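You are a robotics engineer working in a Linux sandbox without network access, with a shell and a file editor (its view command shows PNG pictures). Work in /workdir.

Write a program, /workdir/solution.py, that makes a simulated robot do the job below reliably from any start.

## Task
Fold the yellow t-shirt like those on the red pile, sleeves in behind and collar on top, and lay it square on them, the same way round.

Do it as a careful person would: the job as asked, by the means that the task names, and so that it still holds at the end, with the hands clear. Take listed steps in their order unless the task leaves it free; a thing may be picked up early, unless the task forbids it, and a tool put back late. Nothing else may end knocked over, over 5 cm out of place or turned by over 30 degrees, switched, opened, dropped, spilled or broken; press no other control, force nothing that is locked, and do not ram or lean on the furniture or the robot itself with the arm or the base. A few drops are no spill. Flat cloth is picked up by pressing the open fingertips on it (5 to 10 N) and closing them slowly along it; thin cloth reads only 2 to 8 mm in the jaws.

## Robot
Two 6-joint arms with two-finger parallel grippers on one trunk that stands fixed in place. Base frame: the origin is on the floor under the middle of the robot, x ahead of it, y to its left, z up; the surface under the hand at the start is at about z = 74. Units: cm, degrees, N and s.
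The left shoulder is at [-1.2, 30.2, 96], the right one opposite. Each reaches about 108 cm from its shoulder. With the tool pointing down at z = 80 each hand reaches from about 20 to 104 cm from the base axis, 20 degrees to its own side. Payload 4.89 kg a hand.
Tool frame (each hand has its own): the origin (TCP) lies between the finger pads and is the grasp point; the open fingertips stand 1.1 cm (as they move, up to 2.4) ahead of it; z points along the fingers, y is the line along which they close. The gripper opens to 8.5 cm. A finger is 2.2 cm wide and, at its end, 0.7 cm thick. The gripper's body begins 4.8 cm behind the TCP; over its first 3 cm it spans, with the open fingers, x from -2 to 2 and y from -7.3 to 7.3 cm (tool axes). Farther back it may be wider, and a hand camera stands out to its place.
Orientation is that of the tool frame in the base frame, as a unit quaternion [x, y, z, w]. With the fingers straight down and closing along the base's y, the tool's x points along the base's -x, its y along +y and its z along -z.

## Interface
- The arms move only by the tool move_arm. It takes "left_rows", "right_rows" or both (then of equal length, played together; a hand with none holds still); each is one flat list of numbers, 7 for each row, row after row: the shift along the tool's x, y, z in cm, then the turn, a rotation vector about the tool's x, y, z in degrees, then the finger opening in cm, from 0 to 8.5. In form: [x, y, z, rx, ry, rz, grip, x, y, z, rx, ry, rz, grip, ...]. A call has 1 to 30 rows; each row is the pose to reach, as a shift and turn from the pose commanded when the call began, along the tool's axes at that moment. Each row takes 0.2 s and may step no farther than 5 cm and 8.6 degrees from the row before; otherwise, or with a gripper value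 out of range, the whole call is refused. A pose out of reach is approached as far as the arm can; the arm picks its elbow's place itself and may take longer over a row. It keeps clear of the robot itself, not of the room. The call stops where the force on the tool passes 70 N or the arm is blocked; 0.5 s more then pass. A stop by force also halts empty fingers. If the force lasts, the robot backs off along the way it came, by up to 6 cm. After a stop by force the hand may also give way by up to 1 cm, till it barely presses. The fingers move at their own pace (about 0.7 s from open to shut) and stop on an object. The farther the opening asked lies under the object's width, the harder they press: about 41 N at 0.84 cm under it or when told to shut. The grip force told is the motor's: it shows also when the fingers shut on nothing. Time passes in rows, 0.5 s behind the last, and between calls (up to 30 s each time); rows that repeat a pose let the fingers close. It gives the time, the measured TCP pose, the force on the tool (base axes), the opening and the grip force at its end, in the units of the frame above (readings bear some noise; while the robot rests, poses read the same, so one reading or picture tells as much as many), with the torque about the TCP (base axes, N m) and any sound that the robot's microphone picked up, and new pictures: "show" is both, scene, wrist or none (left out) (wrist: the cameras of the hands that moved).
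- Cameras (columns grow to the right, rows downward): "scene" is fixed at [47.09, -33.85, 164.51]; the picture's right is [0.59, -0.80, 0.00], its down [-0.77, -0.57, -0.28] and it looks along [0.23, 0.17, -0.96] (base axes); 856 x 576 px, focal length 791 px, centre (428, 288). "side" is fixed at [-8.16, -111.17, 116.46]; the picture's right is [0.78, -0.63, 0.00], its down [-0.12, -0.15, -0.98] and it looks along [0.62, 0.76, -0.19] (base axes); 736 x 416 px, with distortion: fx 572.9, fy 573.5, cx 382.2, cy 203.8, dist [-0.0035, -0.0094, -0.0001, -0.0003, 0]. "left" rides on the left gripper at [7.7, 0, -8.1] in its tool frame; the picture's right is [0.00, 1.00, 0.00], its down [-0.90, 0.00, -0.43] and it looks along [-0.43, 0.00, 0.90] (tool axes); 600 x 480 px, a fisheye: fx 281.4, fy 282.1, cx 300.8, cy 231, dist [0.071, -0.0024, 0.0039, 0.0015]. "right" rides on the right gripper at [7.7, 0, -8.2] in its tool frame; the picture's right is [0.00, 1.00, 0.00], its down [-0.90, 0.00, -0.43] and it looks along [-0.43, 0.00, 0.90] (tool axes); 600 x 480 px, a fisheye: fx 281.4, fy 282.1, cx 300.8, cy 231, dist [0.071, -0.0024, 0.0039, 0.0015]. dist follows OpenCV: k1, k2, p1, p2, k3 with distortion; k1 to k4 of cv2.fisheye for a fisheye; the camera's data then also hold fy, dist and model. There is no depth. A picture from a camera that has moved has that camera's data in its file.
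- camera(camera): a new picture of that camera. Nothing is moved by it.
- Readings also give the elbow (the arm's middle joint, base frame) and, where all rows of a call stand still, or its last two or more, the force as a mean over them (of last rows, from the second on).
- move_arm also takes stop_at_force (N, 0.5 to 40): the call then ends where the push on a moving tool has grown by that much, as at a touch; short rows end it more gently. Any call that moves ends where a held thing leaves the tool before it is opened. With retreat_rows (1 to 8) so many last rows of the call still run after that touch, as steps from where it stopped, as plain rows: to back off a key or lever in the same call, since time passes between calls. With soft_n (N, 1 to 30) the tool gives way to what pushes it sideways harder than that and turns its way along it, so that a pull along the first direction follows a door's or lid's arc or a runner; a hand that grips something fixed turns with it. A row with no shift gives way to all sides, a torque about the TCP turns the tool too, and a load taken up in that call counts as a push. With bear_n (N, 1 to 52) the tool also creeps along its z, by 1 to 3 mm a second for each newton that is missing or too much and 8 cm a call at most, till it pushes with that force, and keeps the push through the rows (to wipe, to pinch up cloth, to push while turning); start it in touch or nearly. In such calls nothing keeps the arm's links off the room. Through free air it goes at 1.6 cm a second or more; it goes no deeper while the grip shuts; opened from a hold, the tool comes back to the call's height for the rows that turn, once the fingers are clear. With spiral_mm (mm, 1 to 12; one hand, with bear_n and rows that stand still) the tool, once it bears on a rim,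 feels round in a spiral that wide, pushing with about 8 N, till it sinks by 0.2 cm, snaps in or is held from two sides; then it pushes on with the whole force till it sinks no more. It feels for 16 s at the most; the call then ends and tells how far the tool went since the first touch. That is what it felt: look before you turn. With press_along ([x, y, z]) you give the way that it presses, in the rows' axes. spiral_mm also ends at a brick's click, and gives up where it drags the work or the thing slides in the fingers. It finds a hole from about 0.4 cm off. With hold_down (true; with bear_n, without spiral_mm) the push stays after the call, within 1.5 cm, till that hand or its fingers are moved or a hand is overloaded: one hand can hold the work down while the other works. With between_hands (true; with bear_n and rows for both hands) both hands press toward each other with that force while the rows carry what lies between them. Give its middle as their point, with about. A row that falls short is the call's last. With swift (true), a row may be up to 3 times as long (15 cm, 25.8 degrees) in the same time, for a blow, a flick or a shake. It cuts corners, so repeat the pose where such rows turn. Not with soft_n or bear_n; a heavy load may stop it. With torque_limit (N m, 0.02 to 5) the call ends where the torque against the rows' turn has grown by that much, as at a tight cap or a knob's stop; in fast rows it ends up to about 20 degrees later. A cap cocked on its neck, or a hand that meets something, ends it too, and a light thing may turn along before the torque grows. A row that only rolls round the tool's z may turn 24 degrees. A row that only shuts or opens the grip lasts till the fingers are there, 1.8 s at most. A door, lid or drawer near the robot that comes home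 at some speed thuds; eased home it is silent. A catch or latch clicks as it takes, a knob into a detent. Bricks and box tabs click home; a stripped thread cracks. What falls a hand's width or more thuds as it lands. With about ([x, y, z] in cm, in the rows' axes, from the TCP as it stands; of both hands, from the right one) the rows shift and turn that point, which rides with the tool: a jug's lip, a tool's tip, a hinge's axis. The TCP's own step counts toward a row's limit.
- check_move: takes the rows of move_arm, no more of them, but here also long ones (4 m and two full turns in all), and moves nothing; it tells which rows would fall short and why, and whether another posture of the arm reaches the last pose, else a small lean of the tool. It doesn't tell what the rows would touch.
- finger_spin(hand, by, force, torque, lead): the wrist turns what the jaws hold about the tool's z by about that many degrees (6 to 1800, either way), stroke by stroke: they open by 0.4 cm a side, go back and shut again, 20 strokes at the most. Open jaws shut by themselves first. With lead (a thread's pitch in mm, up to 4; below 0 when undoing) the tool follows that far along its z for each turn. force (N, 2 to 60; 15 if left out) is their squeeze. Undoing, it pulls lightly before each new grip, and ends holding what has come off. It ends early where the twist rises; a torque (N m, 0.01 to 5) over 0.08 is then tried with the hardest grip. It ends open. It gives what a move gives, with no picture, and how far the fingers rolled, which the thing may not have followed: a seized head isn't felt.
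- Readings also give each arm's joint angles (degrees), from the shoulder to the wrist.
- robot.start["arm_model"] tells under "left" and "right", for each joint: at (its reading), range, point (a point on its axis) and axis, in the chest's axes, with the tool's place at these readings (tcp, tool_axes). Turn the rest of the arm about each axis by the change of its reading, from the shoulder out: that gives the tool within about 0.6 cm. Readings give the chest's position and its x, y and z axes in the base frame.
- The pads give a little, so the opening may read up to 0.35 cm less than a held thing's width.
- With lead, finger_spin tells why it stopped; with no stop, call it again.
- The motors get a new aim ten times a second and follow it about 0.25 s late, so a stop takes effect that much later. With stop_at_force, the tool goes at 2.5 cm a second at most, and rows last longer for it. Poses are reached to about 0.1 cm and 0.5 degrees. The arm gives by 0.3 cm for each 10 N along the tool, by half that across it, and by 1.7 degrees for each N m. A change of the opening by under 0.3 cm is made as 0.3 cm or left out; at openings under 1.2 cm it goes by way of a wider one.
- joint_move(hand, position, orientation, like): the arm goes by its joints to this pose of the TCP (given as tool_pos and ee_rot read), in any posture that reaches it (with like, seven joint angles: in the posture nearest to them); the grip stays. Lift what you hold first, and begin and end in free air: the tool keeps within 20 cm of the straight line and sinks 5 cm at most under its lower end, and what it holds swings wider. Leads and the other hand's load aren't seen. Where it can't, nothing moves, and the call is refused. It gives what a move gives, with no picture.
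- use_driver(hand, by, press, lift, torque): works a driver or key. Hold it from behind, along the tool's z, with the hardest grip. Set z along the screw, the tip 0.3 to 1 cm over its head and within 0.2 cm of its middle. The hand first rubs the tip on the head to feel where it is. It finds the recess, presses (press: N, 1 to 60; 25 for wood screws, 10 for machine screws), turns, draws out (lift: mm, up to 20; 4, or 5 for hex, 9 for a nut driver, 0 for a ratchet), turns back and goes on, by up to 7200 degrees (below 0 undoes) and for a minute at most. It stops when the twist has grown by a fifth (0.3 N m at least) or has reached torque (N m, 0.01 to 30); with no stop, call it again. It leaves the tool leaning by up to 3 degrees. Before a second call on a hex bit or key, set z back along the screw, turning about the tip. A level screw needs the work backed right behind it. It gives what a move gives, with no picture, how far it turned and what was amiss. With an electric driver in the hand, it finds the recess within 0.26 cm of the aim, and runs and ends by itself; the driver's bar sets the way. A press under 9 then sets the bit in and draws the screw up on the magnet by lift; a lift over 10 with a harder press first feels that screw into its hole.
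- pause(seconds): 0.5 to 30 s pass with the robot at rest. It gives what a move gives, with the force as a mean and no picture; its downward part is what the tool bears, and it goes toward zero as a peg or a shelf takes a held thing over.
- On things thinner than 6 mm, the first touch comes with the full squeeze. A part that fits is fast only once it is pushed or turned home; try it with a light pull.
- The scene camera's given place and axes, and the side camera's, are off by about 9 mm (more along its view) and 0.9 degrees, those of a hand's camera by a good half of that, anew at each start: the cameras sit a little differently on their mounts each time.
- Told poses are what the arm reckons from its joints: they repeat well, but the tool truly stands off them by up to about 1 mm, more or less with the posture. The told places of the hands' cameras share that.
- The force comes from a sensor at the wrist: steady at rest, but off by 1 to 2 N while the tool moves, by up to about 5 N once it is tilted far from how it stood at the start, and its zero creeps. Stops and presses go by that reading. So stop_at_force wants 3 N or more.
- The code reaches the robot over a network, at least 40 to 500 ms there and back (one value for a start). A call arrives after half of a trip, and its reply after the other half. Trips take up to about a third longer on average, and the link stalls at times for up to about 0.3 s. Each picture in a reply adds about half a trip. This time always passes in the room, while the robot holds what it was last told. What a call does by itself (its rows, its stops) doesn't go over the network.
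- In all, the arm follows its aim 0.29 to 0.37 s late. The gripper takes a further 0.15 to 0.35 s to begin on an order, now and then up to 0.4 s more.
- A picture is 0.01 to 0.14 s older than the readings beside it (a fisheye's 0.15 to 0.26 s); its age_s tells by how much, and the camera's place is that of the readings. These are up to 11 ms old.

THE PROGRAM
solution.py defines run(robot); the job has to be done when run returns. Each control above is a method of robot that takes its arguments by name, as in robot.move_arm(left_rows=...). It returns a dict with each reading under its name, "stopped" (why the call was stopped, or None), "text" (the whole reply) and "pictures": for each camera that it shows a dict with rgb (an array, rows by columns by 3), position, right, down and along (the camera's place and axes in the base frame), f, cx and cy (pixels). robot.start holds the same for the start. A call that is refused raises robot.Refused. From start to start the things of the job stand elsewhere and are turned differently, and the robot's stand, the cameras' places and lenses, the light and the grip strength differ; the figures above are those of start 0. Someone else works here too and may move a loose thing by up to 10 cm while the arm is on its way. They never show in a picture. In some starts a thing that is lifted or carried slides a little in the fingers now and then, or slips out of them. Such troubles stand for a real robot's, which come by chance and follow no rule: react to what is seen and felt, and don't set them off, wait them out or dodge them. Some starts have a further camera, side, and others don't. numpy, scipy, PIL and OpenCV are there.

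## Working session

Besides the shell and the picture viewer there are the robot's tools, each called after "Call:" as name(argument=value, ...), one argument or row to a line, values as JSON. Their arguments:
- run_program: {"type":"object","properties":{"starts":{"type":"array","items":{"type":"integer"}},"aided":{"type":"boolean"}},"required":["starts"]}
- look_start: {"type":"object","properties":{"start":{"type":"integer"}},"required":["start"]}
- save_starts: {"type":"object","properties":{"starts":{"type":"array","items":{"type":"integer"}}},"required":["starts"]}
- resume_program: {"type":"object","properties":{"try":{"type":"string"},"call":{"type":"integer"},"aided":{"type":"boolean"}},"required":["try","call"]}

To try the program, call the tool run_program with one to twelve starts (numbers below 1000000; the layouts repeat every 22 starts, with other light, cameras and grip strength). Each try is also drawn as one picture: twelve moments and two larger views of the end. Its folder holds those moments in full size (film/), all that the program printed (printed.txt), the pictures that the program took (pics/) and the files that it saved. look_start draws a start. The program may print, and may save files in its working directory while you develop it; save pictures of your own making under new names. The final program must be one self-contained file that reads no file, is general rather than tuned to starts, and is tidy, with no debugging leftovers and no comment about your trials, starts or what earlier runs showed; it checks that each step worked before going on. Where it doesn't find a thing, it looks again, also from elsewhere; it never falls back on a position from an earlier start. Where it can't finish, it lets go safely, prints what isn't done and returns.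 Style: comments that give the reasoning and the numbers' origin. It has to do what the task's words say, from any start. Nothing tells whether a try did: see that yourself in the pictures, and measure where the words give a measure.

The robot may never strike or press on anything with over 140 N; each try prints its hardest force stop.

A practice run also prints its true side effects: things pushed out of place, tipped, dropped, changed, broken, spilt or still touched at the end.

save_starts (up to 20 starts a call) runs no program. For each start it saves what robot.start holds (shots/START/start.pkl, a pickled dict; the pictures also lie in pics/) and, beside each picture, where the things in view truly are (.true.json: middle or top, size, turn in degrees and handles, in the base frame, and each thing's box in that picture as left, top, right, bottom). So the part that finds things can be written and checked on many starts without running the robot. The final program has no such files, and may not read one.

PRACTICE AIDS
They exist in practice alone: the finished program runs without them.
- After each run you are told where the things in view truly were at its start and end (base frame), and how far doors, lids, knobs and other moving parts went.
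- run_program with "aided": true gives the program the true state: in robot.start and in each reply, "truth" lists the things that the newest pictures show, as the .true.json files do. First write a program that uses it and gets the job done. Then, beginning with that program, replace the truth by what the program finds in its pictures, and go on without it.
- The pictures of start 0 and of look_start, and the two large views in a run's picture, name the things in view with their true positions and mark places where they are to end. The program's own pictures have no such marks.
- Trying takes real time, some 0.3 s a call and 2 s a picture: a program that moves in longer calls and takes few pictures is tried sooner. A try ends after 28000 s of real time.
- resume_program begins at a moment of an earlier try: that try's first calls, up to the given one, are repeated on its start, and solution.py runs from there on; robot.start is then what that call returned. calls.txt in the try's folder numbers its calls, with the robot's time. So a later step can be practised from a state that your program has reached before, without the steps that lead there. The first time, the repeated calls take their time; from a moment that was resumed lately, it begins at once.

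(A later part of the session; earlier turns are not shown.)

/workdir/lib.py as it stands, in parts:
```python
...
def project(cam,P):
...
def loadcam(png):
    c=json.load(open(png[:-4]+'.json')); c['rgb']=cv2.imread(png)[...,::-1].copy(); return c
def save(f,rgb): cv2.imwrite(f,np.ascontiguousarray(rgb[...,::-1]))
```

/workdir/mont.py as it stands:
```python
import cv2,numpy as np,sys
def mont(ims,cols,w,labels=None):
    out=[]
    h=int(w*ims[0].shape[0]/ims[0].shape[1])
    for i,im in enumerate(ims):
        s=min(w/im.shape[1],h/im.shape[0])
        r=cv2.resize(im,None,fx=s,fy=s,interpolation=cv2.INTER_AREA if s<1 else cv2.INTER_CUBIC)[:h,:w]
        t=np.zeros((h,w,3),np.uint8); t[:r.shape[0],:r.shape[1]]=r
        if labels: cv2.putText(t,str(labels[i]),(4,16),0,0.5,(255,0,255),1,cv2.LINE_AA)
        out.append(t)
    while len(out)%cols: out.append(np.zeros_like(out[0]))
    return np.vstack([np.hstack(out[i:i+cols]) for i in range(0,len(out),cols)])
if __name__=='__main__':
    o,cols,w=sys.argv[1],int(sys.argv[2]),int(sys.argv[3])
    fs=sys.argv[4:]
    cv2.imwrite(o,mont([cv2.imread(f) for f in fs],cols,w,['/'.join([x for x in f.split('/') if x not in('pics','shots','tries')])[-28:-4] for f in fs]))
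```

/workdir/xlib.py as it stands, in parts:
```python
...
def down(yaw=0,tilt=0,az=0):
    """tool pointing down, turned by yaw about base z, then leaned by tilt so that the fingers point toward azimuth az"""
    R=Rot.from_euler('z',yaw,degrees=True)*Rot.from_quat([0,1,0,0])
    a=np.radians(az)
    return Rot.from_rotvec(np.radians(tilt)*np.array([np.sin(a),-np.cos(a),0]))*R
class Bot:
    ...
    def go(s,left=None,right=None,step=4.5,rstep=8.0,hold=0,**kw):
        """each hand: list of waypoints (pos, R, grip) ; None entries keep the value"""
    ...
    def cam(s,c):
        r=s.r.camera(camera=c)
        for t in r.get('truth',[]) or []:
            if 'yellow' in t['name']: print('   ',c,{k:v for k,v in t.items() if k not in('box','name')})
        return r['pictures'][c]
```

View /workdir/v/a.png

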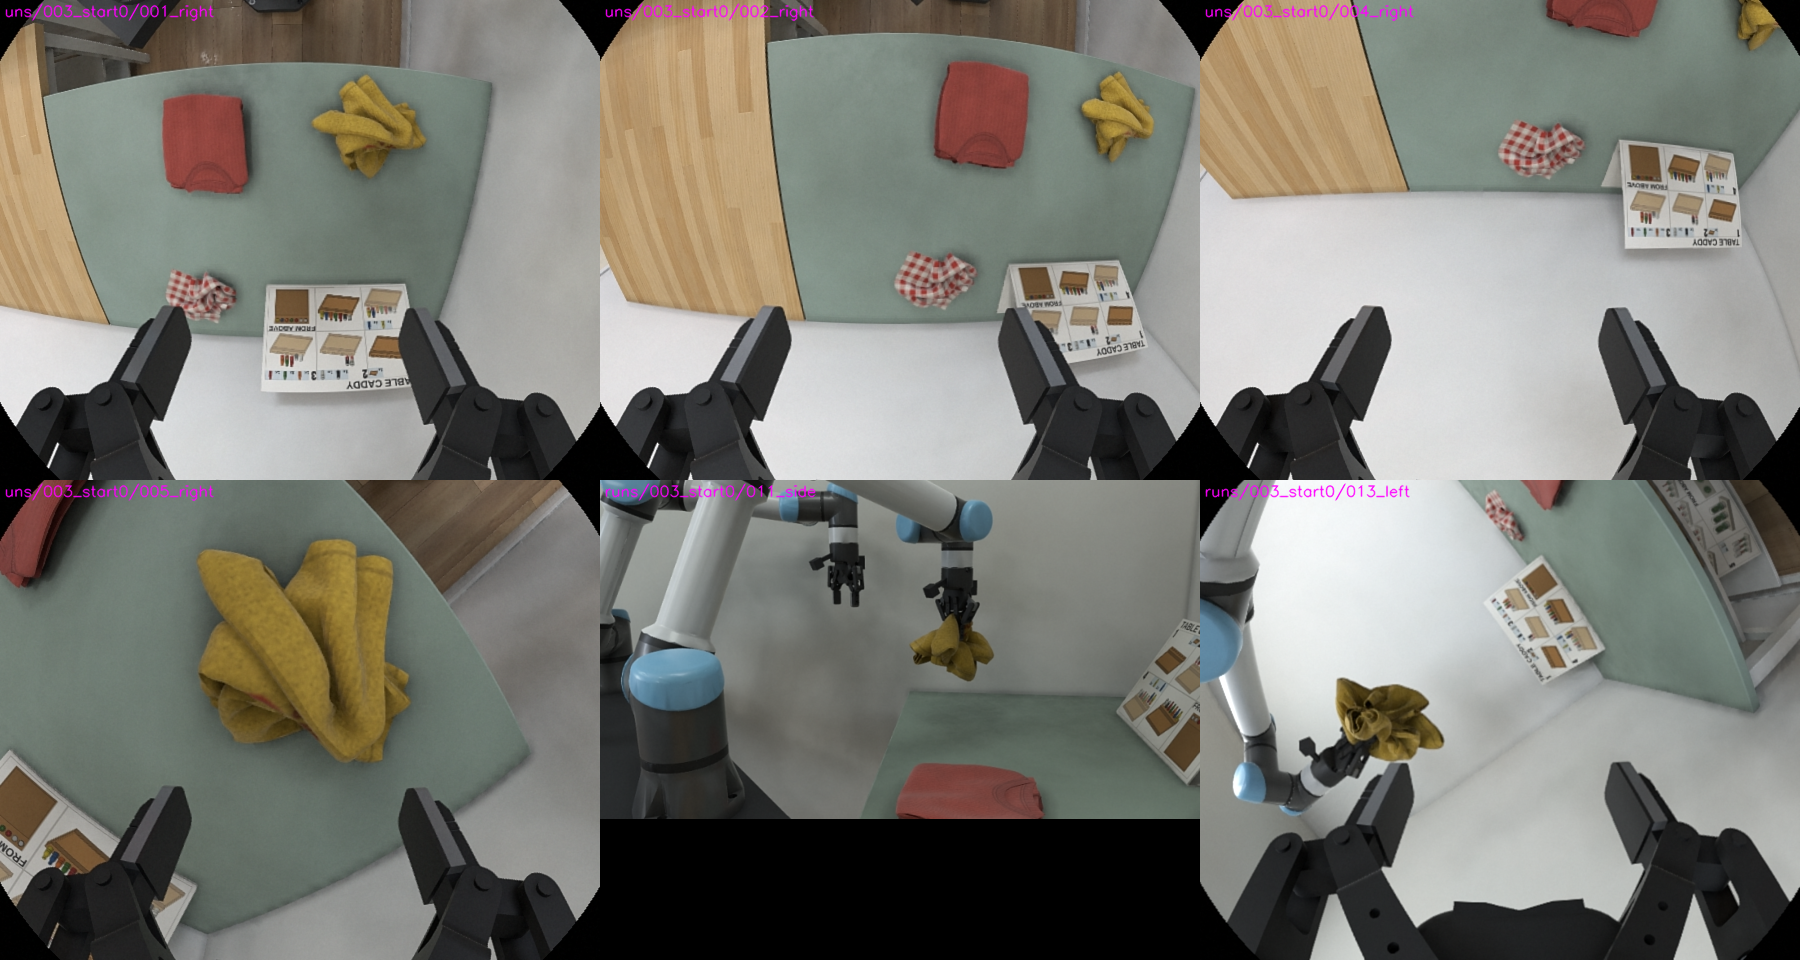

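```bash
cd /workdir; cat >> lib.py <<'E'
O=np.array([85.,2.]); U=np.array([-1,-1])/2**.5; V=np.array([1,-1])/2**.5
def B(u,v,z=74): 
    u=np.asarray(u,float);v=np.asarray(v,float)
    return np.stack([O[0]+u*U[0]+v*V[0],O[1]+u*U[1]+v*V[1],z+0*u],-1)
def T(p): p=np.asarray(p,float); d=p[...,:2]-O; return np.stack([d@U,d@V],-1)
def ttop(cam,z=74,u0=-10,u1=150,v0=-30,v1=90,s=5,g=10):
    uu,vv=np.meshgrid(u0+np.arange(int((u1-u0)*s))/s,v1-np.arange(int((v1-v0)*s))/s)
    uv=project(cam,B(uu,vv,z)).astype(np.float32)
    im=cv2.remap(cam['rgb'],uv[...,0],uv[...,1],cv2.INTER_CUBIC)
    if g:
        ov=im.copy()
        for u in range(-200,200,g):
            c=int((u-u0)*s); cv2.line(ov,(c,0),(c,im.shape[0]),(255,255,255),1)
        for v in range(-200,200,g):
            r=int((v1-v)*s); cv2.line(ov,(0,r),(im.shape[1],r),(255,255,255),1)
        im=cv2.addWeighted(im,.75,ov,.25,0)
        for u in range(-200,200,g):
            cv2.putText(im,str(u),(int((u-u0)*s)+2,im.shape[0]-4),0,0.35,(0,255,255),1)
            cv2.putText(im,str(u),(2,int((v1-u)*s)-2),0,0.35,(0,255,255),1)
    return im
E
python3 - <<'E'
from lib import *
c=loadcam('runs/003_start0/pics/001_right.png')
im=ttop(c,s=9)
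for base,rs,col in (((6,42),(92,104,110),(0,0,255)),((6,-42),(30,92,104),(255,0,255))):
    u,v=T(base)
    for r in rs: cv2.circle(im,(int((u+10)*9),int((90-v)*9)),r*9,col,1)
import glob
for i in range(22):
    for t in json.load(open(f'shots/{i}/pics/000_right.true.json'))['things']:
        u,v=T(t['centre'])
        if 'red' in t['name'] and t['centre'][2]>76:
            a=np.radians(t['yaw']); ex=np.array([np.cos(a),np.sin(a)]); ey=np.array([-ex[1],ex[0]])
            P=T(np.array([np.array(t['centre'][:2])+sx*ex*10.75+sy*ey*12.2 for sx,sy in((1,1),(1,-1),(-1,-1),(-1,1))]))
            cv2.polylines(im,[np.int32(np.c_[(P[:,0]+10)*9,(90-P[:,1])*9])],True,(255,120,120),1)
        elif 'yellow' in t['name']: cv2.circle(im,(int((u+10)*9),int((90-v)*9)),3,(0,0,0),-1)
save('v/a.png',im)
E
```

```text
(no output)
```

View /workdir/v/a.png

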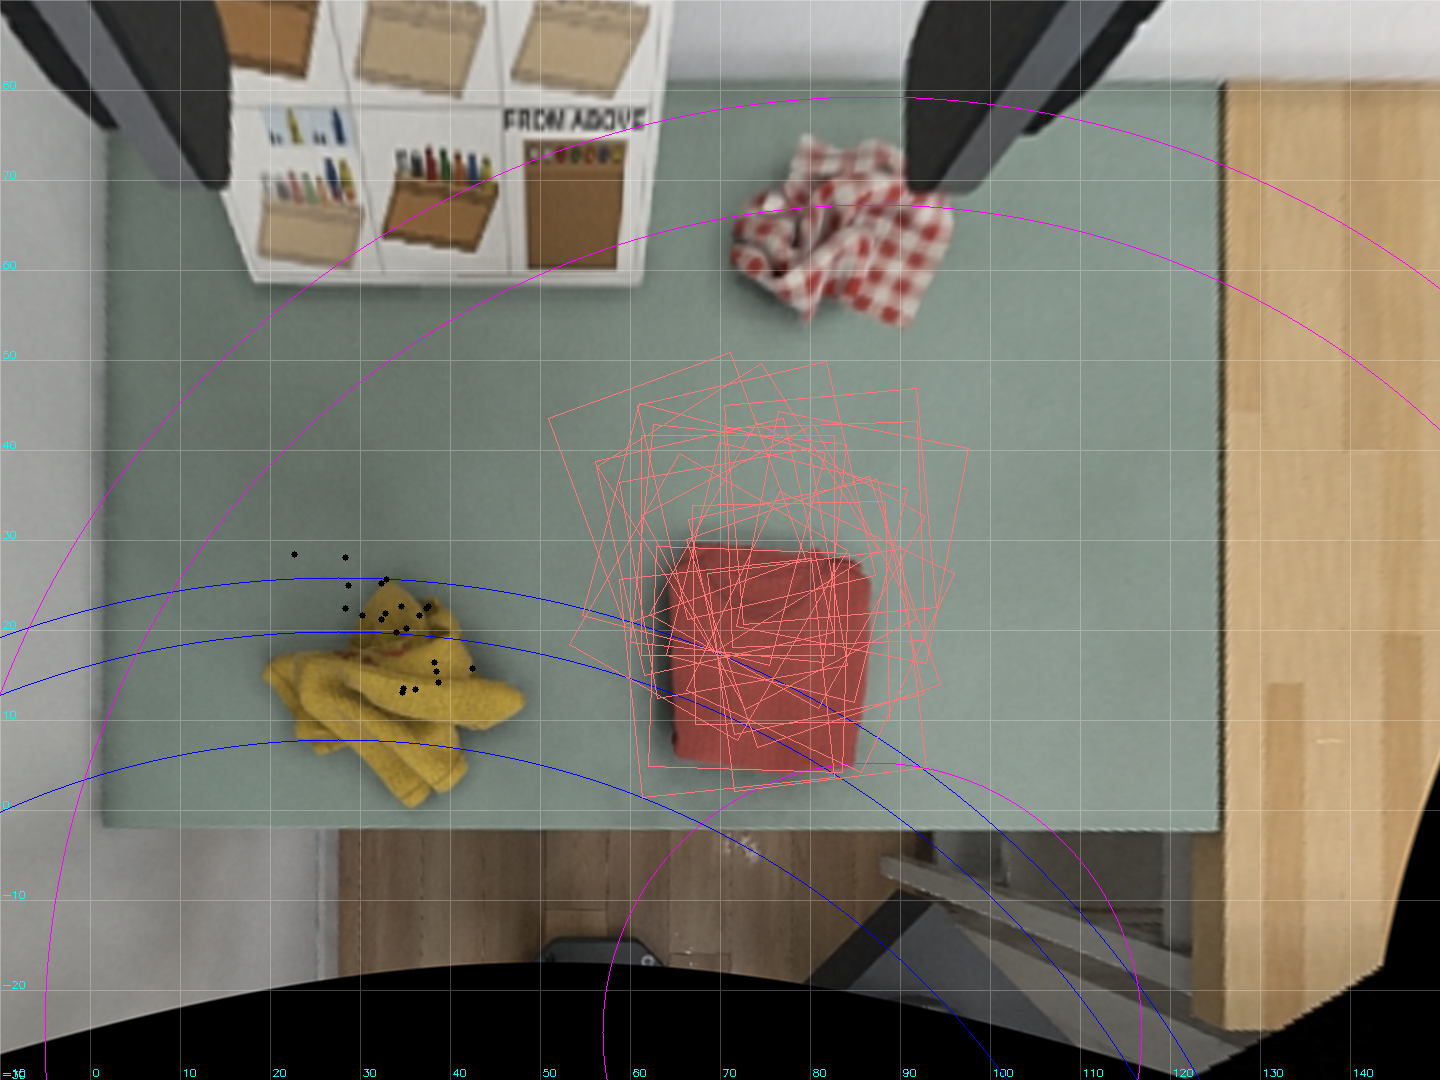

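```bash
cd /workdir; cat >> xlib.py <<'E'
O=np.array([85.,2.]); U=np.array([-1,-1])/2**.5; V=np.array([1,-1])/2**.5
def B(u,v,z=74): return np.array([*(O+u*U+v*V),z])
def Tt(p): p=np.asarray(p,float); d=p[...,:2]-O; return np.stack([d@U,d@V],-1)
def frame(z,x):
    z=np.array(z,float); z/=np.linalg.norm(z); x=np.array(x,float); x=x-z*(x@z); x/=np.linalg.norm(x)
    return Rot.from_matrix(np.c_[x,np.cross(z,x),z])
class Arm:
    def __init__(s,m,chest=(0,0,96)):
        k=[0,1,3,4,5,6]
        s.at=np.radians(np.array(m['at'])[k]); s.lim=np.radians(np.array(m['range'])[k])
        s.pt=np.array(m['point'])[k]+chest; s.ax=np.array(m['axis'])[k]; s.ax/=np.linalg.norm(s.ax,axis=1)[:,None]
        s.tcp=np.array(m['tcp'])+chest; s.R=Rot.from_matrix(np.array(m['tool_axes']).T).as_matrix()
    def fk(s,q):
        E=Rot.from_rotvec(s.ax*(q-s.at)[:,None]).as_matrix(); R=np.eye(3); t=np.zeros(3); P=[];A=[]
        for i in range(6):
            P.append(R@s.pt[i]+t); A.append(R@s.ax[i]); t=t+R@(s.pt[i]-E[i]@s.pt[i]); R=R@E[i]
        return R@s.tcp+t,R@s.R,np.array(P),np.array(A)
    def ik(s,p,R,q,n=40):
        R=R.as_matrix(); q=np.array(q,float)
        for i in range(n):
            x,Q,P,A=s.fk(q); e=np.r_[p-x,20*Rot.from_matrix(R@Q.T).as_rotvec()]
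            if np.linalg.norm(e)<.02: break
            J=np.c_[np.cross(A,x-P),20*A].T
            d=J.T@np.linalg.solve(J@J.T+np.eye(6)*1.0,e); d*=min(1,.3/np.abs(d).max())
            q=np.clip(q+d,s.lim[:,0],s.lim[:,1])
        return q,np.linalg.norm(e)
E
cat > solution.py <<'E'
import sys; sys.path.insert(0,'/workdir')
from xlib import *
def run(robot):
    b=Bot(robot)
    y=robot.start['right_tool_pos'][1]
    k=0 if abs(y+47.15)<.1 else 1 if abs(y+62.43)<.1 else 2
    print('case',k,time.time())
    p,yaw,w=[((81,-23.5,75.6),-40,4),((61,-39,77.5),-60,4),((61,-25.5,76.0),0,4)][k]
    p=np.array(p)
    b.go(right=[(p+[0,0,12],down(yaw),w)],show='wrist')
    b.go(right=[(p+[0,0,1],down(yaw),w)])
    b.go(right=[(p,down(yaw),w),(None,None,0)],hold=1,show='wrist')
    b.go(right=[(p+[0,0,30],None,0),((62,-30,140),down(-20),0)],left=[((40,-8,108),frame((1,-1,0),(0,0,-1)))],show='both')
    b.cam('side')
    b.go(right=[((62,-30,140),down(70),0)],show='both',rstep=8)
    b.cam('left');b.cam('side')
    print(time.time())
E
```

```text
(no output)
```

Call:
run_program(
  starts=[0,22,44],
  aided=true,
)

```text
start 0: the program ran to its end; ended at 21 s after 8 calls; force stops 0; side effects: tee is still touched; picture: runs/004_start0/film.png
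truly, at the start (base frame, cm): yellow t-shirt middle [69.9, -32.2, 76.6], its own corners (two of the hem, then the upper outer ends) [[64.9, -28.9, 74.6], [70.3, -28.5, 74.2], [67.7, -34.9, 74.1], [82.0, -24.0, 74.7]], the middle of its top edge [75.3, -33.4, 74.2], 20% lying open; folded red t-shirt middle [45.0, -61.6, 77.1], turned -137.0 degrees; folded red t-shirt middle [44.9, -63.0, 75.0], turned -140.0 degrees
truly, at the end (base frame, cm): yellow t-shirt middle [61.5, -31.2, 107.3], its own corners (two of the hem, then the upper outer ends) [[61.1, -23.5, 100.1], [59.6, -32.5, 82.9], [61.2, -30.0, 85.9], [62.1, -29.7, 137.6]], the middle of its top edge [64.2, -26.8, 109.6], 12% lying open
0.2, 77.1], [79.2, -39.8, 74.3]], 'top_z': 82.0, 'own_corners': [[64.9, -28.9, 74.6], [70.3, -28.5, 74.2], [67.7, -34.9, 74.1], [82.0, -24.0, 74.3]], 'lies_open': 0.2, 'neck': [75.3, -33.4, 74.2]}
move t=9.0 rt=31 None right [81.1, -23.56, 76.6] F[-3.1, -3.6, 21.8] w0.25 q[3.9, 51.9, 0.0, 71.4, 123.2, 90.3, 44.3]
    {'centre': [70.4, -31.8, 76.5], 'corners': [[80.1, -21.8, 75.0], [60.2, -23.7, 74.5], [59.4, -39.6, 77.7], [79.8, -39.7, 74.7]], 'top_z': 81.9, 'own_corners': [[65.3, -28.6, 74.5], [70.2, -28.3, 74.2], [67.7, -34.8, 74.1], [81.5, -23.9, 74.4]], 'lies_open': 0.21, 'neck': [75.8, -33.4, 74.2]}
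move t=14.7 rt=100 None left [39.99, -8.08, 107.95] F[0.1, -2.3, -2.4] w8.53 q[41.7, 26.6, 0.0, 130.1, 246.6, 86.9, 0.1] right [62.04, -30.18, 139.01] F[-0.7, -0.9, -0.4] w0.25 q[-1.8, 28.7, 0.0, 11.4, 40.0, 89.7, 18.4]
    {'centre': [58.6, -31.5, 106.8], 'corners': [[65.9, -26.7, 98.9], [55.5, -21.1, 93.7], [50.3, -41.7, 90.8], [62.6, -39.5, 90.5]], 'top_z': 138.4, 'own_corners': [[65.4, -28.2, 98.8], [54.8, -32.0, 82.4], [58.4, -32.5, 85.4], [62.5, -30.4, 136.9]], 'lies_open': 0.13, 'neck': [64.0, -32.0, 108.8]}
    side {'centre': [61.2, -29.8, 106.6], 'corners': [[68.7, -24.9, 99.6], [57.3, -19.2, 93.4], [54.9, -38.9, 89.3], [67.8, -36.0, 90.1]], 'top_z': 138.4, 'own_corners': [[68.3, -26.6, 99.4], [60.1, -28.5, 82.2], [62.9, -29.1, 85.2], [62.5, -30.4, 136.9]], 'lies_open': 0.12, 'neck': [66.0, -31.0, 109.0]}
move t=19.4 rt=153 None right [61.93, -29.99, 139.72] F[-0.3, -0.2, -0.1] w0.25 q[-1.3, 33.0, 0.0, 1.8, 35.1, 90.3, -64.1]
    {'centre': [61.9, -31.1, 107.3], 'corners': [[67.8, -24.4, 90.9], [57.5, -23.4, 100.2], [51.9, -34.7, 93.8], [71.7, -36.9, 90.2]], 'top_z': 139.0, 'own_corners': [[59.2, -23.9, 100.1], [61.0, -32.8, 82.8], [61.5, -29.9, 85.9], [62.1, -29.7, 137.6]], 'lies_open': 0.12, 'neck': [63.0, -26.1, 109.7]}
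    left {'centre': [61.7, -30.9, 107.3], 'corners': [[67.9, -24.5, 90.9], [57.6, -23.1, 100.3], [51.3, -34.0, 93.9], [71.0, -37.2, 90.1]], 'top_z': 139.0, 'own_corners': [[59.3, -23.6, 100.1], [60.5, -32.5, 82.8], [61.2, -29.6, 85.9], [62.1, -29.7, 137.6]], 'lies_open': 0.12, 'neck': [63.0, -26.0, 109.7]}
    side {'centre': [61.4, -31.1, 107.3], 'corners': [[68.4, -26.1, 90.8], [58.6, -22.7, 100.3], [50.5, -32.3, 94.0], [69.4, -38.9, 90.0]], 'top_z': 139.0, 'own_corners': [[60.1, -23.5, 100.1], [59.5, -32.6, 82.9], [60.9, -29.8, 85.9], [62.1, -29.7, 137.6]], 'lies_open': 0.12, 'neck': [63.6, -26.4, 109.6]}
1798094011.4393249

start 22: the program ran to its end; ended at 13 s after 8 calls; force stops 0; side effects: tee is still touched; picture: runs/004_start22/film.png
truly, at the start (base frame, cm): yellow t-shirt middle [69.9, -32.2, 76.6], its own corners (two of the hem, then the upper outer ends) [[64.9, -28.9, 74.6], [70.3, -28.5, 74.2], [67.7, -34.9, 74.1], [82.0, -24.0, 74.7]], the middle of its top edge [75.3, -33.4, 74.2], 20% lying open; folded red t-shirt middle [45.0, -61.6, 77.1], turned -137.0 degrees; folded red t-shirt middle [44.9, -63.0, 75.0], turned -140.0 degrees
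truly, at the end (base frame, cm): yellow t-shirt middle [61.9, -29.9, 115.9], its own corners (two of the hem, then the upper outer ends) [[53.9, -29.7, 101.4], [56.6, -34.2, 122.5], [62.9, -36.9, 118.9], [66.9, -26.8, 91.2]], the middle of its top edge [62.6, -38.8, 106.2], 12% lying open
 -39.8, 74.3]], 'top_z': 81.8, 'own_corners': [[64.9, -28.9, 74.6], [70.3, -28.5, 74.2], [67.7, -34.9, 74.1], [81.9, -24.0, 74.8]], 'lies_open': 0.2, 'neck': [75.3, -33.4, 74.2]}
move t=5.9 rt=23 None right [61.03, -39.02, 77.54] F[0.1, 0.5, 0.8] w0.33 q[-10.9, 28.5, 0.0, 115.3, 143.7, 90.1, 49.1]
    {'centre': [69.5, -32.6, 76.4], 'corners': [[81.4, -23.0, 74.8], [60.1, -23.8, 74.5], [59.8, -38.2, 74.5], [79.0, -40.0, 74.3]], 'top_z': 81.5, 'own_corners': [[64.8, -28.9, 74.6], [70.2, -28.7, 74.2], [67.7, -34.9, 74.1], [81.9, -24.1, 74.8]], 'lies_open': 0.2, 'neck': [75.3, -33.5, 74.2]}
move t=11.4 rt=81 None left [40.0, -7.96, 107.98] F[-1.1, -1.6, -1.6] w8.53 q[41.4, 26.4, 0.0, 130.3, 246.6, 86.2, 0.2] right [61.88, -30.27, 139.77] F[-0.1, 0.1, -0.6] w0.33 q[-1.9, 32.2, 0.0, 3.3, 35.7, 89.7, 18.4]
    {'centre': [61.4, -30.5, 115.9], 'corners': [[63.9, -20.0, 105.5], [52.4, -30.1, 102.2], [57.4, -40.7, 104.9], [69.3, -31.5, 116.0]], 'top_z': 139.0, 'own_corners': [[53.1, -29.6, 101.5], [56.0, -34.2, 122.7], [61.5, -37.4, 119.1], [66.0, -28.7, 91.0]], 'lies_open': 0.12, 'neck': [60.4, -39.5, 106.4]}
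    side {'centre': [61.9, -30.4, 115.9], 'corners': [[69.8, -30.6, 116.2], [64.4, -19.8, 105.6], [53.2, -30.2, 102.0], [59.8, -40.6, 105.1]], 'top_z': 139.0, 'own_corners': [[53.9, -29.6, 101.4], [56.3, -34.0, 122.6], [62.4, -37.2, 119.0], [67.2, -28.6, 91.1]], 'lies_open': 0.12, 'neck': [61.9, -39.4, 106.3]}
move t=12.7 rt=98 None right [61.9, -30.28, 139.78] F[-0.5, 0.3, -0.7] w0.33 q[-1.9, 32.1, 0.0, 3.3, 35.8, 89.7, 14.5]
    {'centre': [61.7, -30.4, 115.9], 'corners': [[69.5, -30.1, 116.1], [63.3, -19.7, 105.5], [52.8, -31.2, 102.1], [60.3, -40.9, 105.2]], 'top_z': 139.0, 'own_corners': [[53.5, -30.6, 101.5], [56.5, -34.6, 122.7], [62.8, -37.3, 119.1], [66.5, -28.2, 91.1]], 'lies_open': 0.12, 'neck': [62.3, -39.5, 106.4]}
    left {'centre': [61.8, -30.3, 115.9], 'corners': [[69.6, -29.8, 116.1], [63.1, -19.4, 105.6], [53.1, -31.1, 102.0], [60.6, -40.8, 105.2]], 'top_z': 139.0, 'own_corners': [[53.8, -30.5, 101.4], [56.7, -34.5, 122.6], [63.0, -37.2, 119.0], [66.6, -27.5, 91.1]], 'lies_open': 0.12, 'neck': [62.6, -39.4, 106.3]}
    side {'centre': [61.9, -30.0, 115.9], 'corners': [[69.7, -29.7, 116.2], [63.3, -19.0, 105.8], [53.2, -30.6, 102.0], [60.7, -40.4, 105.0]], 'top_z': 139.0, 'own_corners': [[53.9, -30.0, 101.4], [56.7, -34.3, 122.6], [63.0, -37.0, 118.9], [66.8, -26.9, 91.1]], 'lies_open': 0.12, 'neck': [62.6, -39.0, 106.2]}
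1798093950.7956038

start 44: the program ran to its end; ended at 14 s after 8 calls; force stops 0; side effects: tee is still touched; picture: runs/004_start44/film.png
truly, at the start (base frame, cm): yellow t-shirt middle [69.9, -32.2, 76.6], its own corners (two of the hem, then the upper outer ends) [[64.9, -28.9, 74.6], [70.3, -28.5, 74.2], [67.7, -34.9, 74.1], [82.0, -24.0, 74.7]], the middle of its top edge [75.3, -33.4, 74.2], 20% lying open; folded red t-shirt middle [45.0, -61.6, 77.1], turned -137.0 degrees; folded red t-shirt middle [44.9, -63.0, 75.0], turned -140.0 degrees
truly, at the end (base frame, cm): yellow t-shirt middle [64.6, -29.7, 111.6], its own corners (two of the hem, then the upper outer ends) [[58.1, -31.7, 129.0], [58.0, -31.1, 116.5], [61.0, -33.5, 91.6], [57.1, -24.4, 98.2]], the middle of its top edge [68.5, -29.5, 93.4], 10% lying open
 -40.2, 76.9], [79.2, -39.8, 74.3]], 'top_z': 82.1, 'own_corners': [[64.8, -28.9, 74.7], [70.3, -28.5, 74.2], [67.7, -34.9, 74.1], [82.0, -24.0, 74.7]], 'lies_open': 0.2, 'neck': [75.3, -33.4, 74.2]}
move t=5.8 rt=23 None right [61.24, -25.65, 76.97] F[-0.9, -5.9, 26.8] w0.35 q[3.3, 31.4, 0.0, 111.4, 143.6, 90.6, 3.6]
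    {'centre': [69.7, -31.8, 76.5], 'corners': [[81.5, -22.8, 74.8], [59.5, -25.5, 75.2], [59.0, -40.0, 76.9], [79.1, -39.9, 74.4]], 'top_z': 82.1, 'own_corners': [[65.0, -28.2, 74.6], [70.3, -28.5, 74.2], [67.7, -34.9, 74.1], [82.0, -24.0, 74.7]], 'lies_open': 0.2, 'neck': [75.3, -33.4, 74.2]}
move t=11.2 rt=80 None left [40.03, -8.01, 107.99] F[1.8, -0.1, -0.4] w8.53 q[41.6, 26.5, 0.0, 130.2, 246.6, 86.8, 0.1] right [62.67, -30.68, 138.8] F[-0.4, -0.2, -0.5] w0.32 q[-2.4, 33.6, 0.0, 2.3, 35.0, 89.3, 17.1]
    {'centre': [63.7, -29.8, 111.3], 'corners': [[67.7, -24.5, 97.9], [60.5, -19.0, 100.5], [56.4, -27.5, 101.0], [67.7, -36.9, 93.5]], 'top_z': 138.2, 'own_corners': [[58.5, -28.2, 129.0], [58.4, -26.9, 116.5], [58.1, -27.3, 91.7], [61.0, -19.8, 99.0]], 'lies_open': 0.08, 'neck': [65.5, -31.1, 93.0]}
    side {'centre': [64.2, -30.8, 111.2], 'corners': [[61.5, -19.9, 99.9], [57.0, -28.5, 109.7], [64.4, -38.4, 92.7], [69.7, -38.0, 93.8]], 'top_z': 138.1, 'own_corners': [[58.7, -28.3, 128.9], [58.5, -27.8, 116.3], [58.8, -30.2, 91.3], [62.0, -20.7, 98.5]], 'lies_open': 0.09, 'neck': [66.6, -32.4, 92.9]}
move t=13.7 rt=108 None right [62.28, -30.33, 139.28] F[-0.2, 0.1, -1.0] w0.32 q[-1.9, 33.7, 0.0, 1.2, 34.6, 89.8, -30.6]
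    {'centre': [63.5, -28.6, 111.6], 'corners': [[70.4, -26.6, 96.0], [53.7, -23.6, 100.3], [57.8, -33.5, 101.8], [69.4, -32.7, 93.0]], 'top_z': 138.6, 'own_corners': [[58.0, -31.9, 129.2], [57.6, -31.1, 116.7], [59.5, -32.1, 91.7], [54.7, -23.6, 98.9]], 'lies_open': 0.09, 'neck': [66.5, -27.0, 93.4]}
    left {'centre': [63.9, -29.0, 111.6], 'corners': [[73.4, -29.7, 94.3], [54.5, -24.4, 100.0], [58.2, -33.8, 101.8], [70.1, -33.8, 93.1]], 'top_z': 138.6, 'own_corners': [[58.0, -31.8, 129.2], [57.8, -31.3, 116.6], [60.2, -32.8, 91.6], [55.5, -24.5, 98.6]], 'lies_open': 0.1, 'neck': [67.3, -27.9, 93.3]}
    side {'centre': [64.4, -29.5, 111.6], 'corners': [[74.1, -31.1, 94.5], [55.5, -24.5, 99.7], [57.6, -32.8, 110.0], [70.5, -35.1, 93.3]], 'top_z': 138.6, 'own_corners': [[58.1, -31.7, 129.1], [57.9, -31.2, 116.6], [60.8, -33.3, 91.6], [56.5, -24.6, 98.3]], 'lies_open': 0.1, 'neck': [68.2, -29.0, 93.4]}
1798093961.0592058
```

```bash
cd /workdir; for d in runs/00[4-9]*; do echo $d; grep -v centre $d/printed.txt | cut -c1-220; ls $d/pics | grep png | tr '\n' ' '; done
```

```text
runs/004_start0
case 0 1798093847.5472505
move t=3.9 rt=4 None right [80.97, -23.56, 87.65] F[-0.3, -0.2, -0.2] w4.0 q[3.7, 44.2, 0.0, 67.7, 111.9, 89.7, 43.7]
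move t=6.8 rt=14 None right [81.0, -23.55, 76.55] F[0.6, 0.2, 2.7] w4.0 q[3.9, 51.7, 0.0, 71.8, 123.6, 90.2, 43.8]
move t=9.0 rt=31 None right [81.1, -23.56, 76.6] F[-3.1, -3.6, 21.8] w0.25 q[3.9, 51.9, 0.0, 71.4, 123.2, 90.3, 44.3]
move t=14.7 rt=100 None left [39.99, -8.08, 107.95] F[0.1, -2.3, -2.4] w8.53 q[41.7, 26.6, 0.0, 130.1, 246.6, 86.9, 0.1] right [62.04, -30.18, 139.01] F[-0.7, -0.9, -0.4] w0.25 q[-1.8, 28.7, 0.0, 11.4, 40.0, 89.7, 18.4]
move t=19.4 rt=153 None right [61.93, -29.99, 139.72] F[-0.3, -0.2, -0.1] w0.25 q[-1.3, 33.0, 0.0, 1.8, 35.1, 90.3, -64.1]
1798094011.4393249
000_left.png 000_right.png 000_scene.png 000_side.png 001_right.png 004_right.png 005_left.png 005_right.png 005_scene.png 006_side.png 007_right.png 007_scene.png 008_left.png 009_side.png runs/004_start22
case 1 1798093846.117172
move t=2.3 rt=3 None right [61.01, -38.95, 89.48] F[0.2, 0.0, 0.4] w4.05 q[-10.9, 16.1, 0.0, 110.1, 126.2, 90.1, 49.2]
move t=3.8 rt=7 None right [60.97, -39.02, 78.5] F[-0.1, 0.2, 0.8] w4.05 q[-10.9, 27.3, 0.0, 115.0, 142.3, 90.1, 49.1]
move t=5.9 rt=23 None right [61.03, -39.02, 77.54] F[0.1, 0.5, 0.8] w0.33 q[-10.9, 28.5, 0.0, 115.3, 143.7, 90.1, 49.1]
move t=11.4 rt=81 None left [40.0, -7.96, 107.98] F[-1.1, -1.6, -1.6] w8.53 q[41.4, 26.4, 0.0, 130.3, 246.6, 86.2, 0.2] right [61.88, -30.27, 139.77] F[-0.1, 0.1, -0.6] w0.33 q[-1.9, 32.2, 0.0, 3.3, 35.7, 89.7, 18.4]
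move t=12.7 rt=98 None right [61.9, -30.28, 139.78] F[-0.5, 0.3, -0.7] w0.33 q[-1.9, 32.1, 0.0, 3.3, 35.8, 89.7, 14.5]
1798093950.7956038
000_left.png 000_right.png 000_scene.png 000_side.png 001_right.png 003_right.png 005_left.png 005_right.png 005_scene.png 006_side.png 007_right.png 007_scene.png 008_left.png 009_side.png runs/004_start44
case 2 1798093847.0812893
move t=2.5 rt=3 None right [61.04, -25.48, 88.06] F[-0.4, 0.2, 0.0] w4.03 q[3.2, 20.2, 0.0, 106.8, 126.8, 90.0, 3.4]
move t=3.9 rt=7 None right [61.06, -25.56, 77.1] F[-0.1, -0.6, 3.4] w4.09 q[3.2, 31.1, 0.0, 111.6, 143.1, 90.2, 2.9]
move t=5.8 rt=23 None right [61.24, -25.65, 76.97] F[-0.9, -5.9, 26.8] w0.35 q[3.3, 31.4, 0.0, 111.4, 143.6, 90.6, 3.6]
move t=11.2 rt=80 None left [40.03, -8.01, 107.99] F[1.8, -0.1, -0.4] w8.53 q[41.6, 26.5, 0.0, 130.2, 246.6, 86.8, 0.1] right [62.67, -30.68, 138.8] F[-0.4, -0.2, -0.5] w0.32 q[-2.4, 33.6, 0.0, 2.3, 35.0, 89.3, 17.1]
move t=13.7 rt=108 None right [62.28, -30.33, 139.28] F[-0.2, 0.1, -1.0] w0.32 q[-1.9, 33.7, 0.0, 1.2, 34.6, 89.8, -30.6]
1798093961.0592058
000_left.png 000_right.png 000_scene.png 000_side.png 001_right.png 003_right.png 005_left.png 005_right.png 005_scene.png 006_side.png 007_right.png 007_scene.png 008_left.png 009_side.png 
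```

```bash
cd /workdir; python3 mont.py v/a.png 3 620 $(for s in 0 22 44; do R=runs/004_start$s/pics; echo $R/005_left.png $R/008_left.png $R/009_side.png; done)
```

```text
(no output)
```

View /workdir/v/a.png

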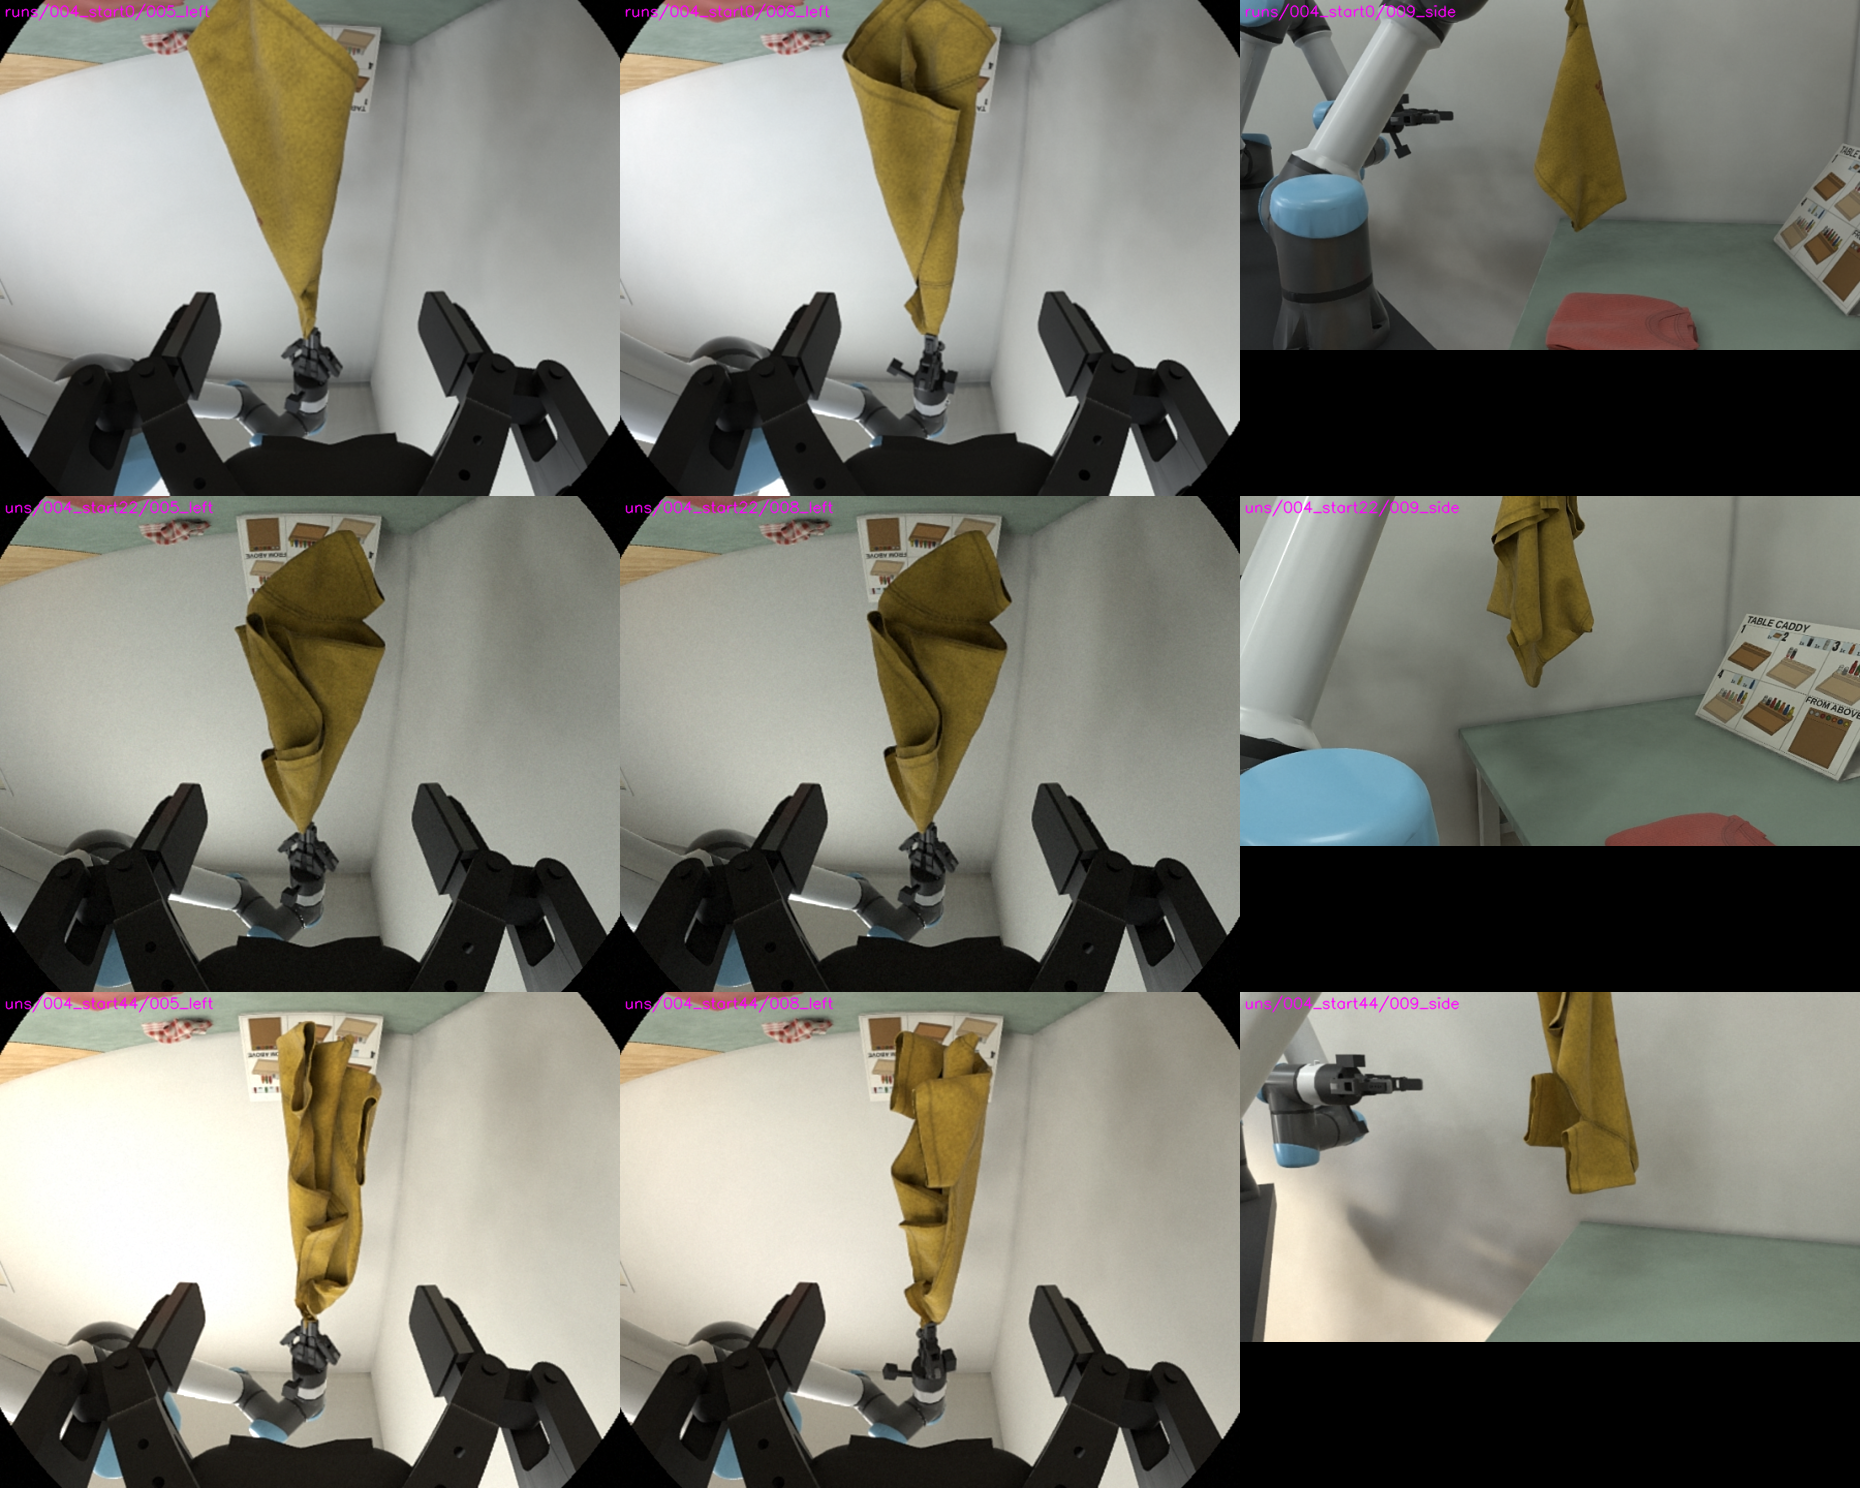

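```bash
cd /workdir; cat >> xlib.py <<'E'
def TD(u,v,z): return np.array([*(u*U+v*V),z])
def tf(z,x): return frame(TD(*z),TD(*x))
def variant():
    import os,re
    m=re.search(r'start(\d+)',os.getcwd()); return int(m.group(1)) if m else None
def truth(r):
    for t in r.get('truth',[]) or []:
        if 'yellow' in t['name']: return t
E
cat > kin.py <<'E'
from xlib import *
d=pickle.load(open('/workdir/shots/0/start.pkl','rb'))
A={h:Arm(d['arm_model'][h]) for h in('left','right')}
def chk(h,p,R,q0=None,lab=''):
    a=A[h]; q,e=a.ik(np.array(p),R,a.at if q0 is None else q0,n=150)
    x,Q,P,Ax=a.fk(q)
    print(lab,h,np.round(Tt(p),0),p[2],'err %.1f'%e,np.round(np.degrees(q)),'u of joints',np.round(Tt(P)[2:,0]),'z',np.round(P[2:,2]))
    return q
E
python3 - <<'E'
from kin import *
for t in (45,60,75,90):
    s,c=np.sin(np.radians(t)),np.cos(np.radians(t))
    for p in (B(40,12,100),B(52,5,126),B(40,5,100),B(15,5,80),B(30,25,80),B(30,20,135)):
        chk('left',p,tf((0,s,-c),(0,-c,-s)),lab=t)
for p in (B(40,20,137),B(42,42,126),B(30,42,100),B(10,42,80)):
    for t in (0,30,60,90):
        s,c=np.sin(np.radians(t)),np.cos(np.radians(t))
        chk('right',p,tf((-s,0,-c),(0,-1,0)),lab=t)
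E
```

```text
45 left [40. 12.] 100.0 err 0.0 [ 44.  54.  53. 152.  89.  -1.] u of joints [28. 27. 40. 40.] z [121. 110. 110. 110.]
45 left [52.  5.] 126.0 err 0.0 [ 54.  44.  31. 120.  96.   6.] u of joints [33. 38. 51. 52.] z [126. 136. 136. 136.]
45 left [40.  5.] 100.0 err 0.0 [ 44.  44.  72. 160.  89.  -1.] u of joints [28. 27. 40. 40.] z [127. 110. 110. 110.]
45 left [15.  5.] 80.0 err 0.0 [ 25.  59.  75. 177.  76. -15.] u of joints [15.  6. 18. 15.] z [118.  90.  90.  90.]
45 left [30. 25.] 80.0 err 22.5 [ 38.  97.   2. 135.  85.  -5.] u of joints [23. 19. 31. 30.] z [91. 85. 85. 83.]
45 left [30. 20.] 135.0 err 47.8 [37. 74.  2. 75. 84. -5.] u of joints [23. 18. 31. 30.] z [108. 117. 117. 107.]
60 left [40. 12.] 100.0 err 0.0 [ 44.  55.  61. 176.  89.  -0.] u of joints [28. 27. 40. 40.] z [121. 103. 103. 107.]
60 left [52.  5.] 126.0 err 0.0 [ 54.  39.  50. 149.  98.   5.] u of joints [33. 39. 51. 52.] z [129. 129. 129. 133.]
60 left [40.  5.] 100.0 err 0.0 [ 44.  46.  78. 184.  89.  -0.] u of joints [28. 27. 40. 40.] z [125. 103. 103. 107.]
60 left [15.  5.] 80.0 err 0.0 [ 23.  64.  77. 200.  71. -11.] u of joints [14.  5. 17. 15.] z [114.  84.  84.  87.]
60 left [30. 25.] 80.0 err 22.8 [ 38.  90.  17. 167.  84.  -4.] u of joints [23. 18. 31. 30.] z [96. 84. 84. 88.]
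60 left [30. 20.] 135.0 err 27.7 [ 37.  74.   2. 106.  83.  -4.] u of joints [23. 18. 30. 30.] z [107. 117. 117. 113.]
75 left [40. 12.] 100.0 err 0.0 [ 44.  60.  62. 197.  89.  -0.] u of joints [28. 27. 40. 40.] z [117.  97.  97. 104.]
75 left [52.  5.] 126.0 err 0.0 [ 54.  40.  58. 173.  99.   2.] u of joints [33. 39. 52. 52.] z [128. 123. 123. 130.]
75 left [40.  5.] 100.0 err 0.0 [ 44.  52.  79. 206.  89.  -0.] u of joints [28. 27. 40. 40.] z [122.  97.  97. 104.]
75 left [15.  5.] 80.0 err 0.0 [ 23.  72.  73. 219.  68.  -6.] u of joints [13.  4. 16. 15.] z [109.  77.  77.  84.]
75 left [30. 25.] 80.0 err 3.0 [ 38. 111.   2. 169.  83.  -2.] u of joints [23. 18. 31. 31.] z [81. 66. 66. 69.]
75 left [30. 20.] 135.0 err 3.6 [ 37.  71.   2. 132.  82.  -2.] u of joints [23. 18. 30. 30.] z [110. 121. 121. 124.]
90 left [40. 12.] 100.0 err 0.0 [ 44.  68.  56. 214.  89.  -0.] u of joints [28. 27. 40. 40.] z [112.  90.  90. 100.]
90 left [52.  5.] 126.0 err 0.0 [ 54.  45.  59. 195.  99.   0.] u of joints [33. 39. 52. 52.] z [126. 116. 116. 126.]
90 left [40.  5.] 100.0 err 0.0 [ 44.  60.  75. 224.  89.  -0.] u of joints [28. 27. 40. 40.] z [117.  90.  90. 100.]
90 left [15.  5.] 80.0 err 0.0 [ 22.  82.  63. 235.  67.  -0.] u of joints [12.  3. 15. 15.] z [102.  70.  70.  80.]
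90 left [30. 25.] 80.0 err 23.8 [ 37. 112.   2. 172.  82.  -0.] u of joints [23. 18. 31. 30.] z [80. 64. 64. 67.]
90 left [30. 20.] 135.0 err 18.0 [ 37.  78.   2. 151.  82.   0.] u of joints [23. 17. 30. 29.] z [105. 112. 112. 118.]
0 right [40. 20.] 137.0 err 52.9 [170. -22.   2. -53.  71. -89.] u of joints [78. 71. 81. 86.] z [135. 172. 172. 159.]
30 right [40. 20.] 137.0 err 0.0 [-21.  15.  47.  75.  63.  28.] u of joints [82. 68. 56. 47.] z [137. 156. 156. 149.]
60 right [40. 20.] 137.0 err 0.0 [-30.   3.  77. 105.  33.  28.] u of joints [86. 76. 63. 52.] z [138. 145. 145. 144.]
90 right [40. 20.] 137.0 err 0.0 [-34.  14.  91. 195.  11.  90.] u of joints [84. 77. 64. 54.] z [137. 127. 127. 137.]
0 right [42. 42.] 126.0 err 53.4 [-170.  -20.    2.  -66.   60.  175.] u of joints [75. 65. 73. 76.] z [136. 173. 173. 160.]
30 right [42. 42.] 126.0 err 0.0 [-29.  42.  21.  72.  61.  18.] u of joints [79. 69. 57. 49.] z [128. 145. 145. 138.]
60 right [42. 42.] 126.0 err 0.0 [-36.  29.  57. 101.  31.  17.] u of joints [83. 77. 64. 54.] z [133. 136. 136. 133.]
90 right [42. 42.] 126.0 err 0.0 [-39.  46.  58. 194.   6.  90.] u of joints [83. 79. 66. 56.] z [126. 116. 116. 126.]
0 right [30. 42.] 100.0 err 0.7 [-13.  69.   2.  71.  90.  32.] u of joints [65. 46. 35. 30.] z [111. 124. 124. 114.]
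30 right [30. 42.] 100.0 err 0.0 [-21.  47.  53. 113.  63.  28.] u of joints [74. 58. 46. 37.] z [125. 119. 119. 112.]
60 right [30. 42.] 100.0 err 0.0 [-27.  47.  70. 145.  35.  33.] u of joints [77. 66. 54. 42.] z [125. 107. 107. 107.]
90 right [30. 42.] 100.0 err 0.0 [-29.  70.  52. 212.  16.  90.] u of joints [75. 66. 54. 44.] z [111.  90.  90. 100.]
0 right [10. 42.] 80.0 err 72.4 [ -3.  45. 123. -66.  90.  41.] u of joints [66. 61. 52. 50.] z [126.  88.  88. 102.]
30 right [10. 42.] 80.0 err 9.6 [ -9.  92.   2. 105.  66.  40.] u of joints [62. 39. 28. 18.] z [94. 92. 92. 84.]
60 right [10. 42.] 80.0 err 0.0 [-14.  84.  28. 154.  42.  50.] u of joints [64. 46. 35. 22.] z [100.  85.  85.  87.]
90 right [10. 42.] 80.0 err 19.1 [-16. 112.   2. 168.  32.  84.] u of joints [67. 49. 38. 26.] z [80. 64. 64. 69.]
```

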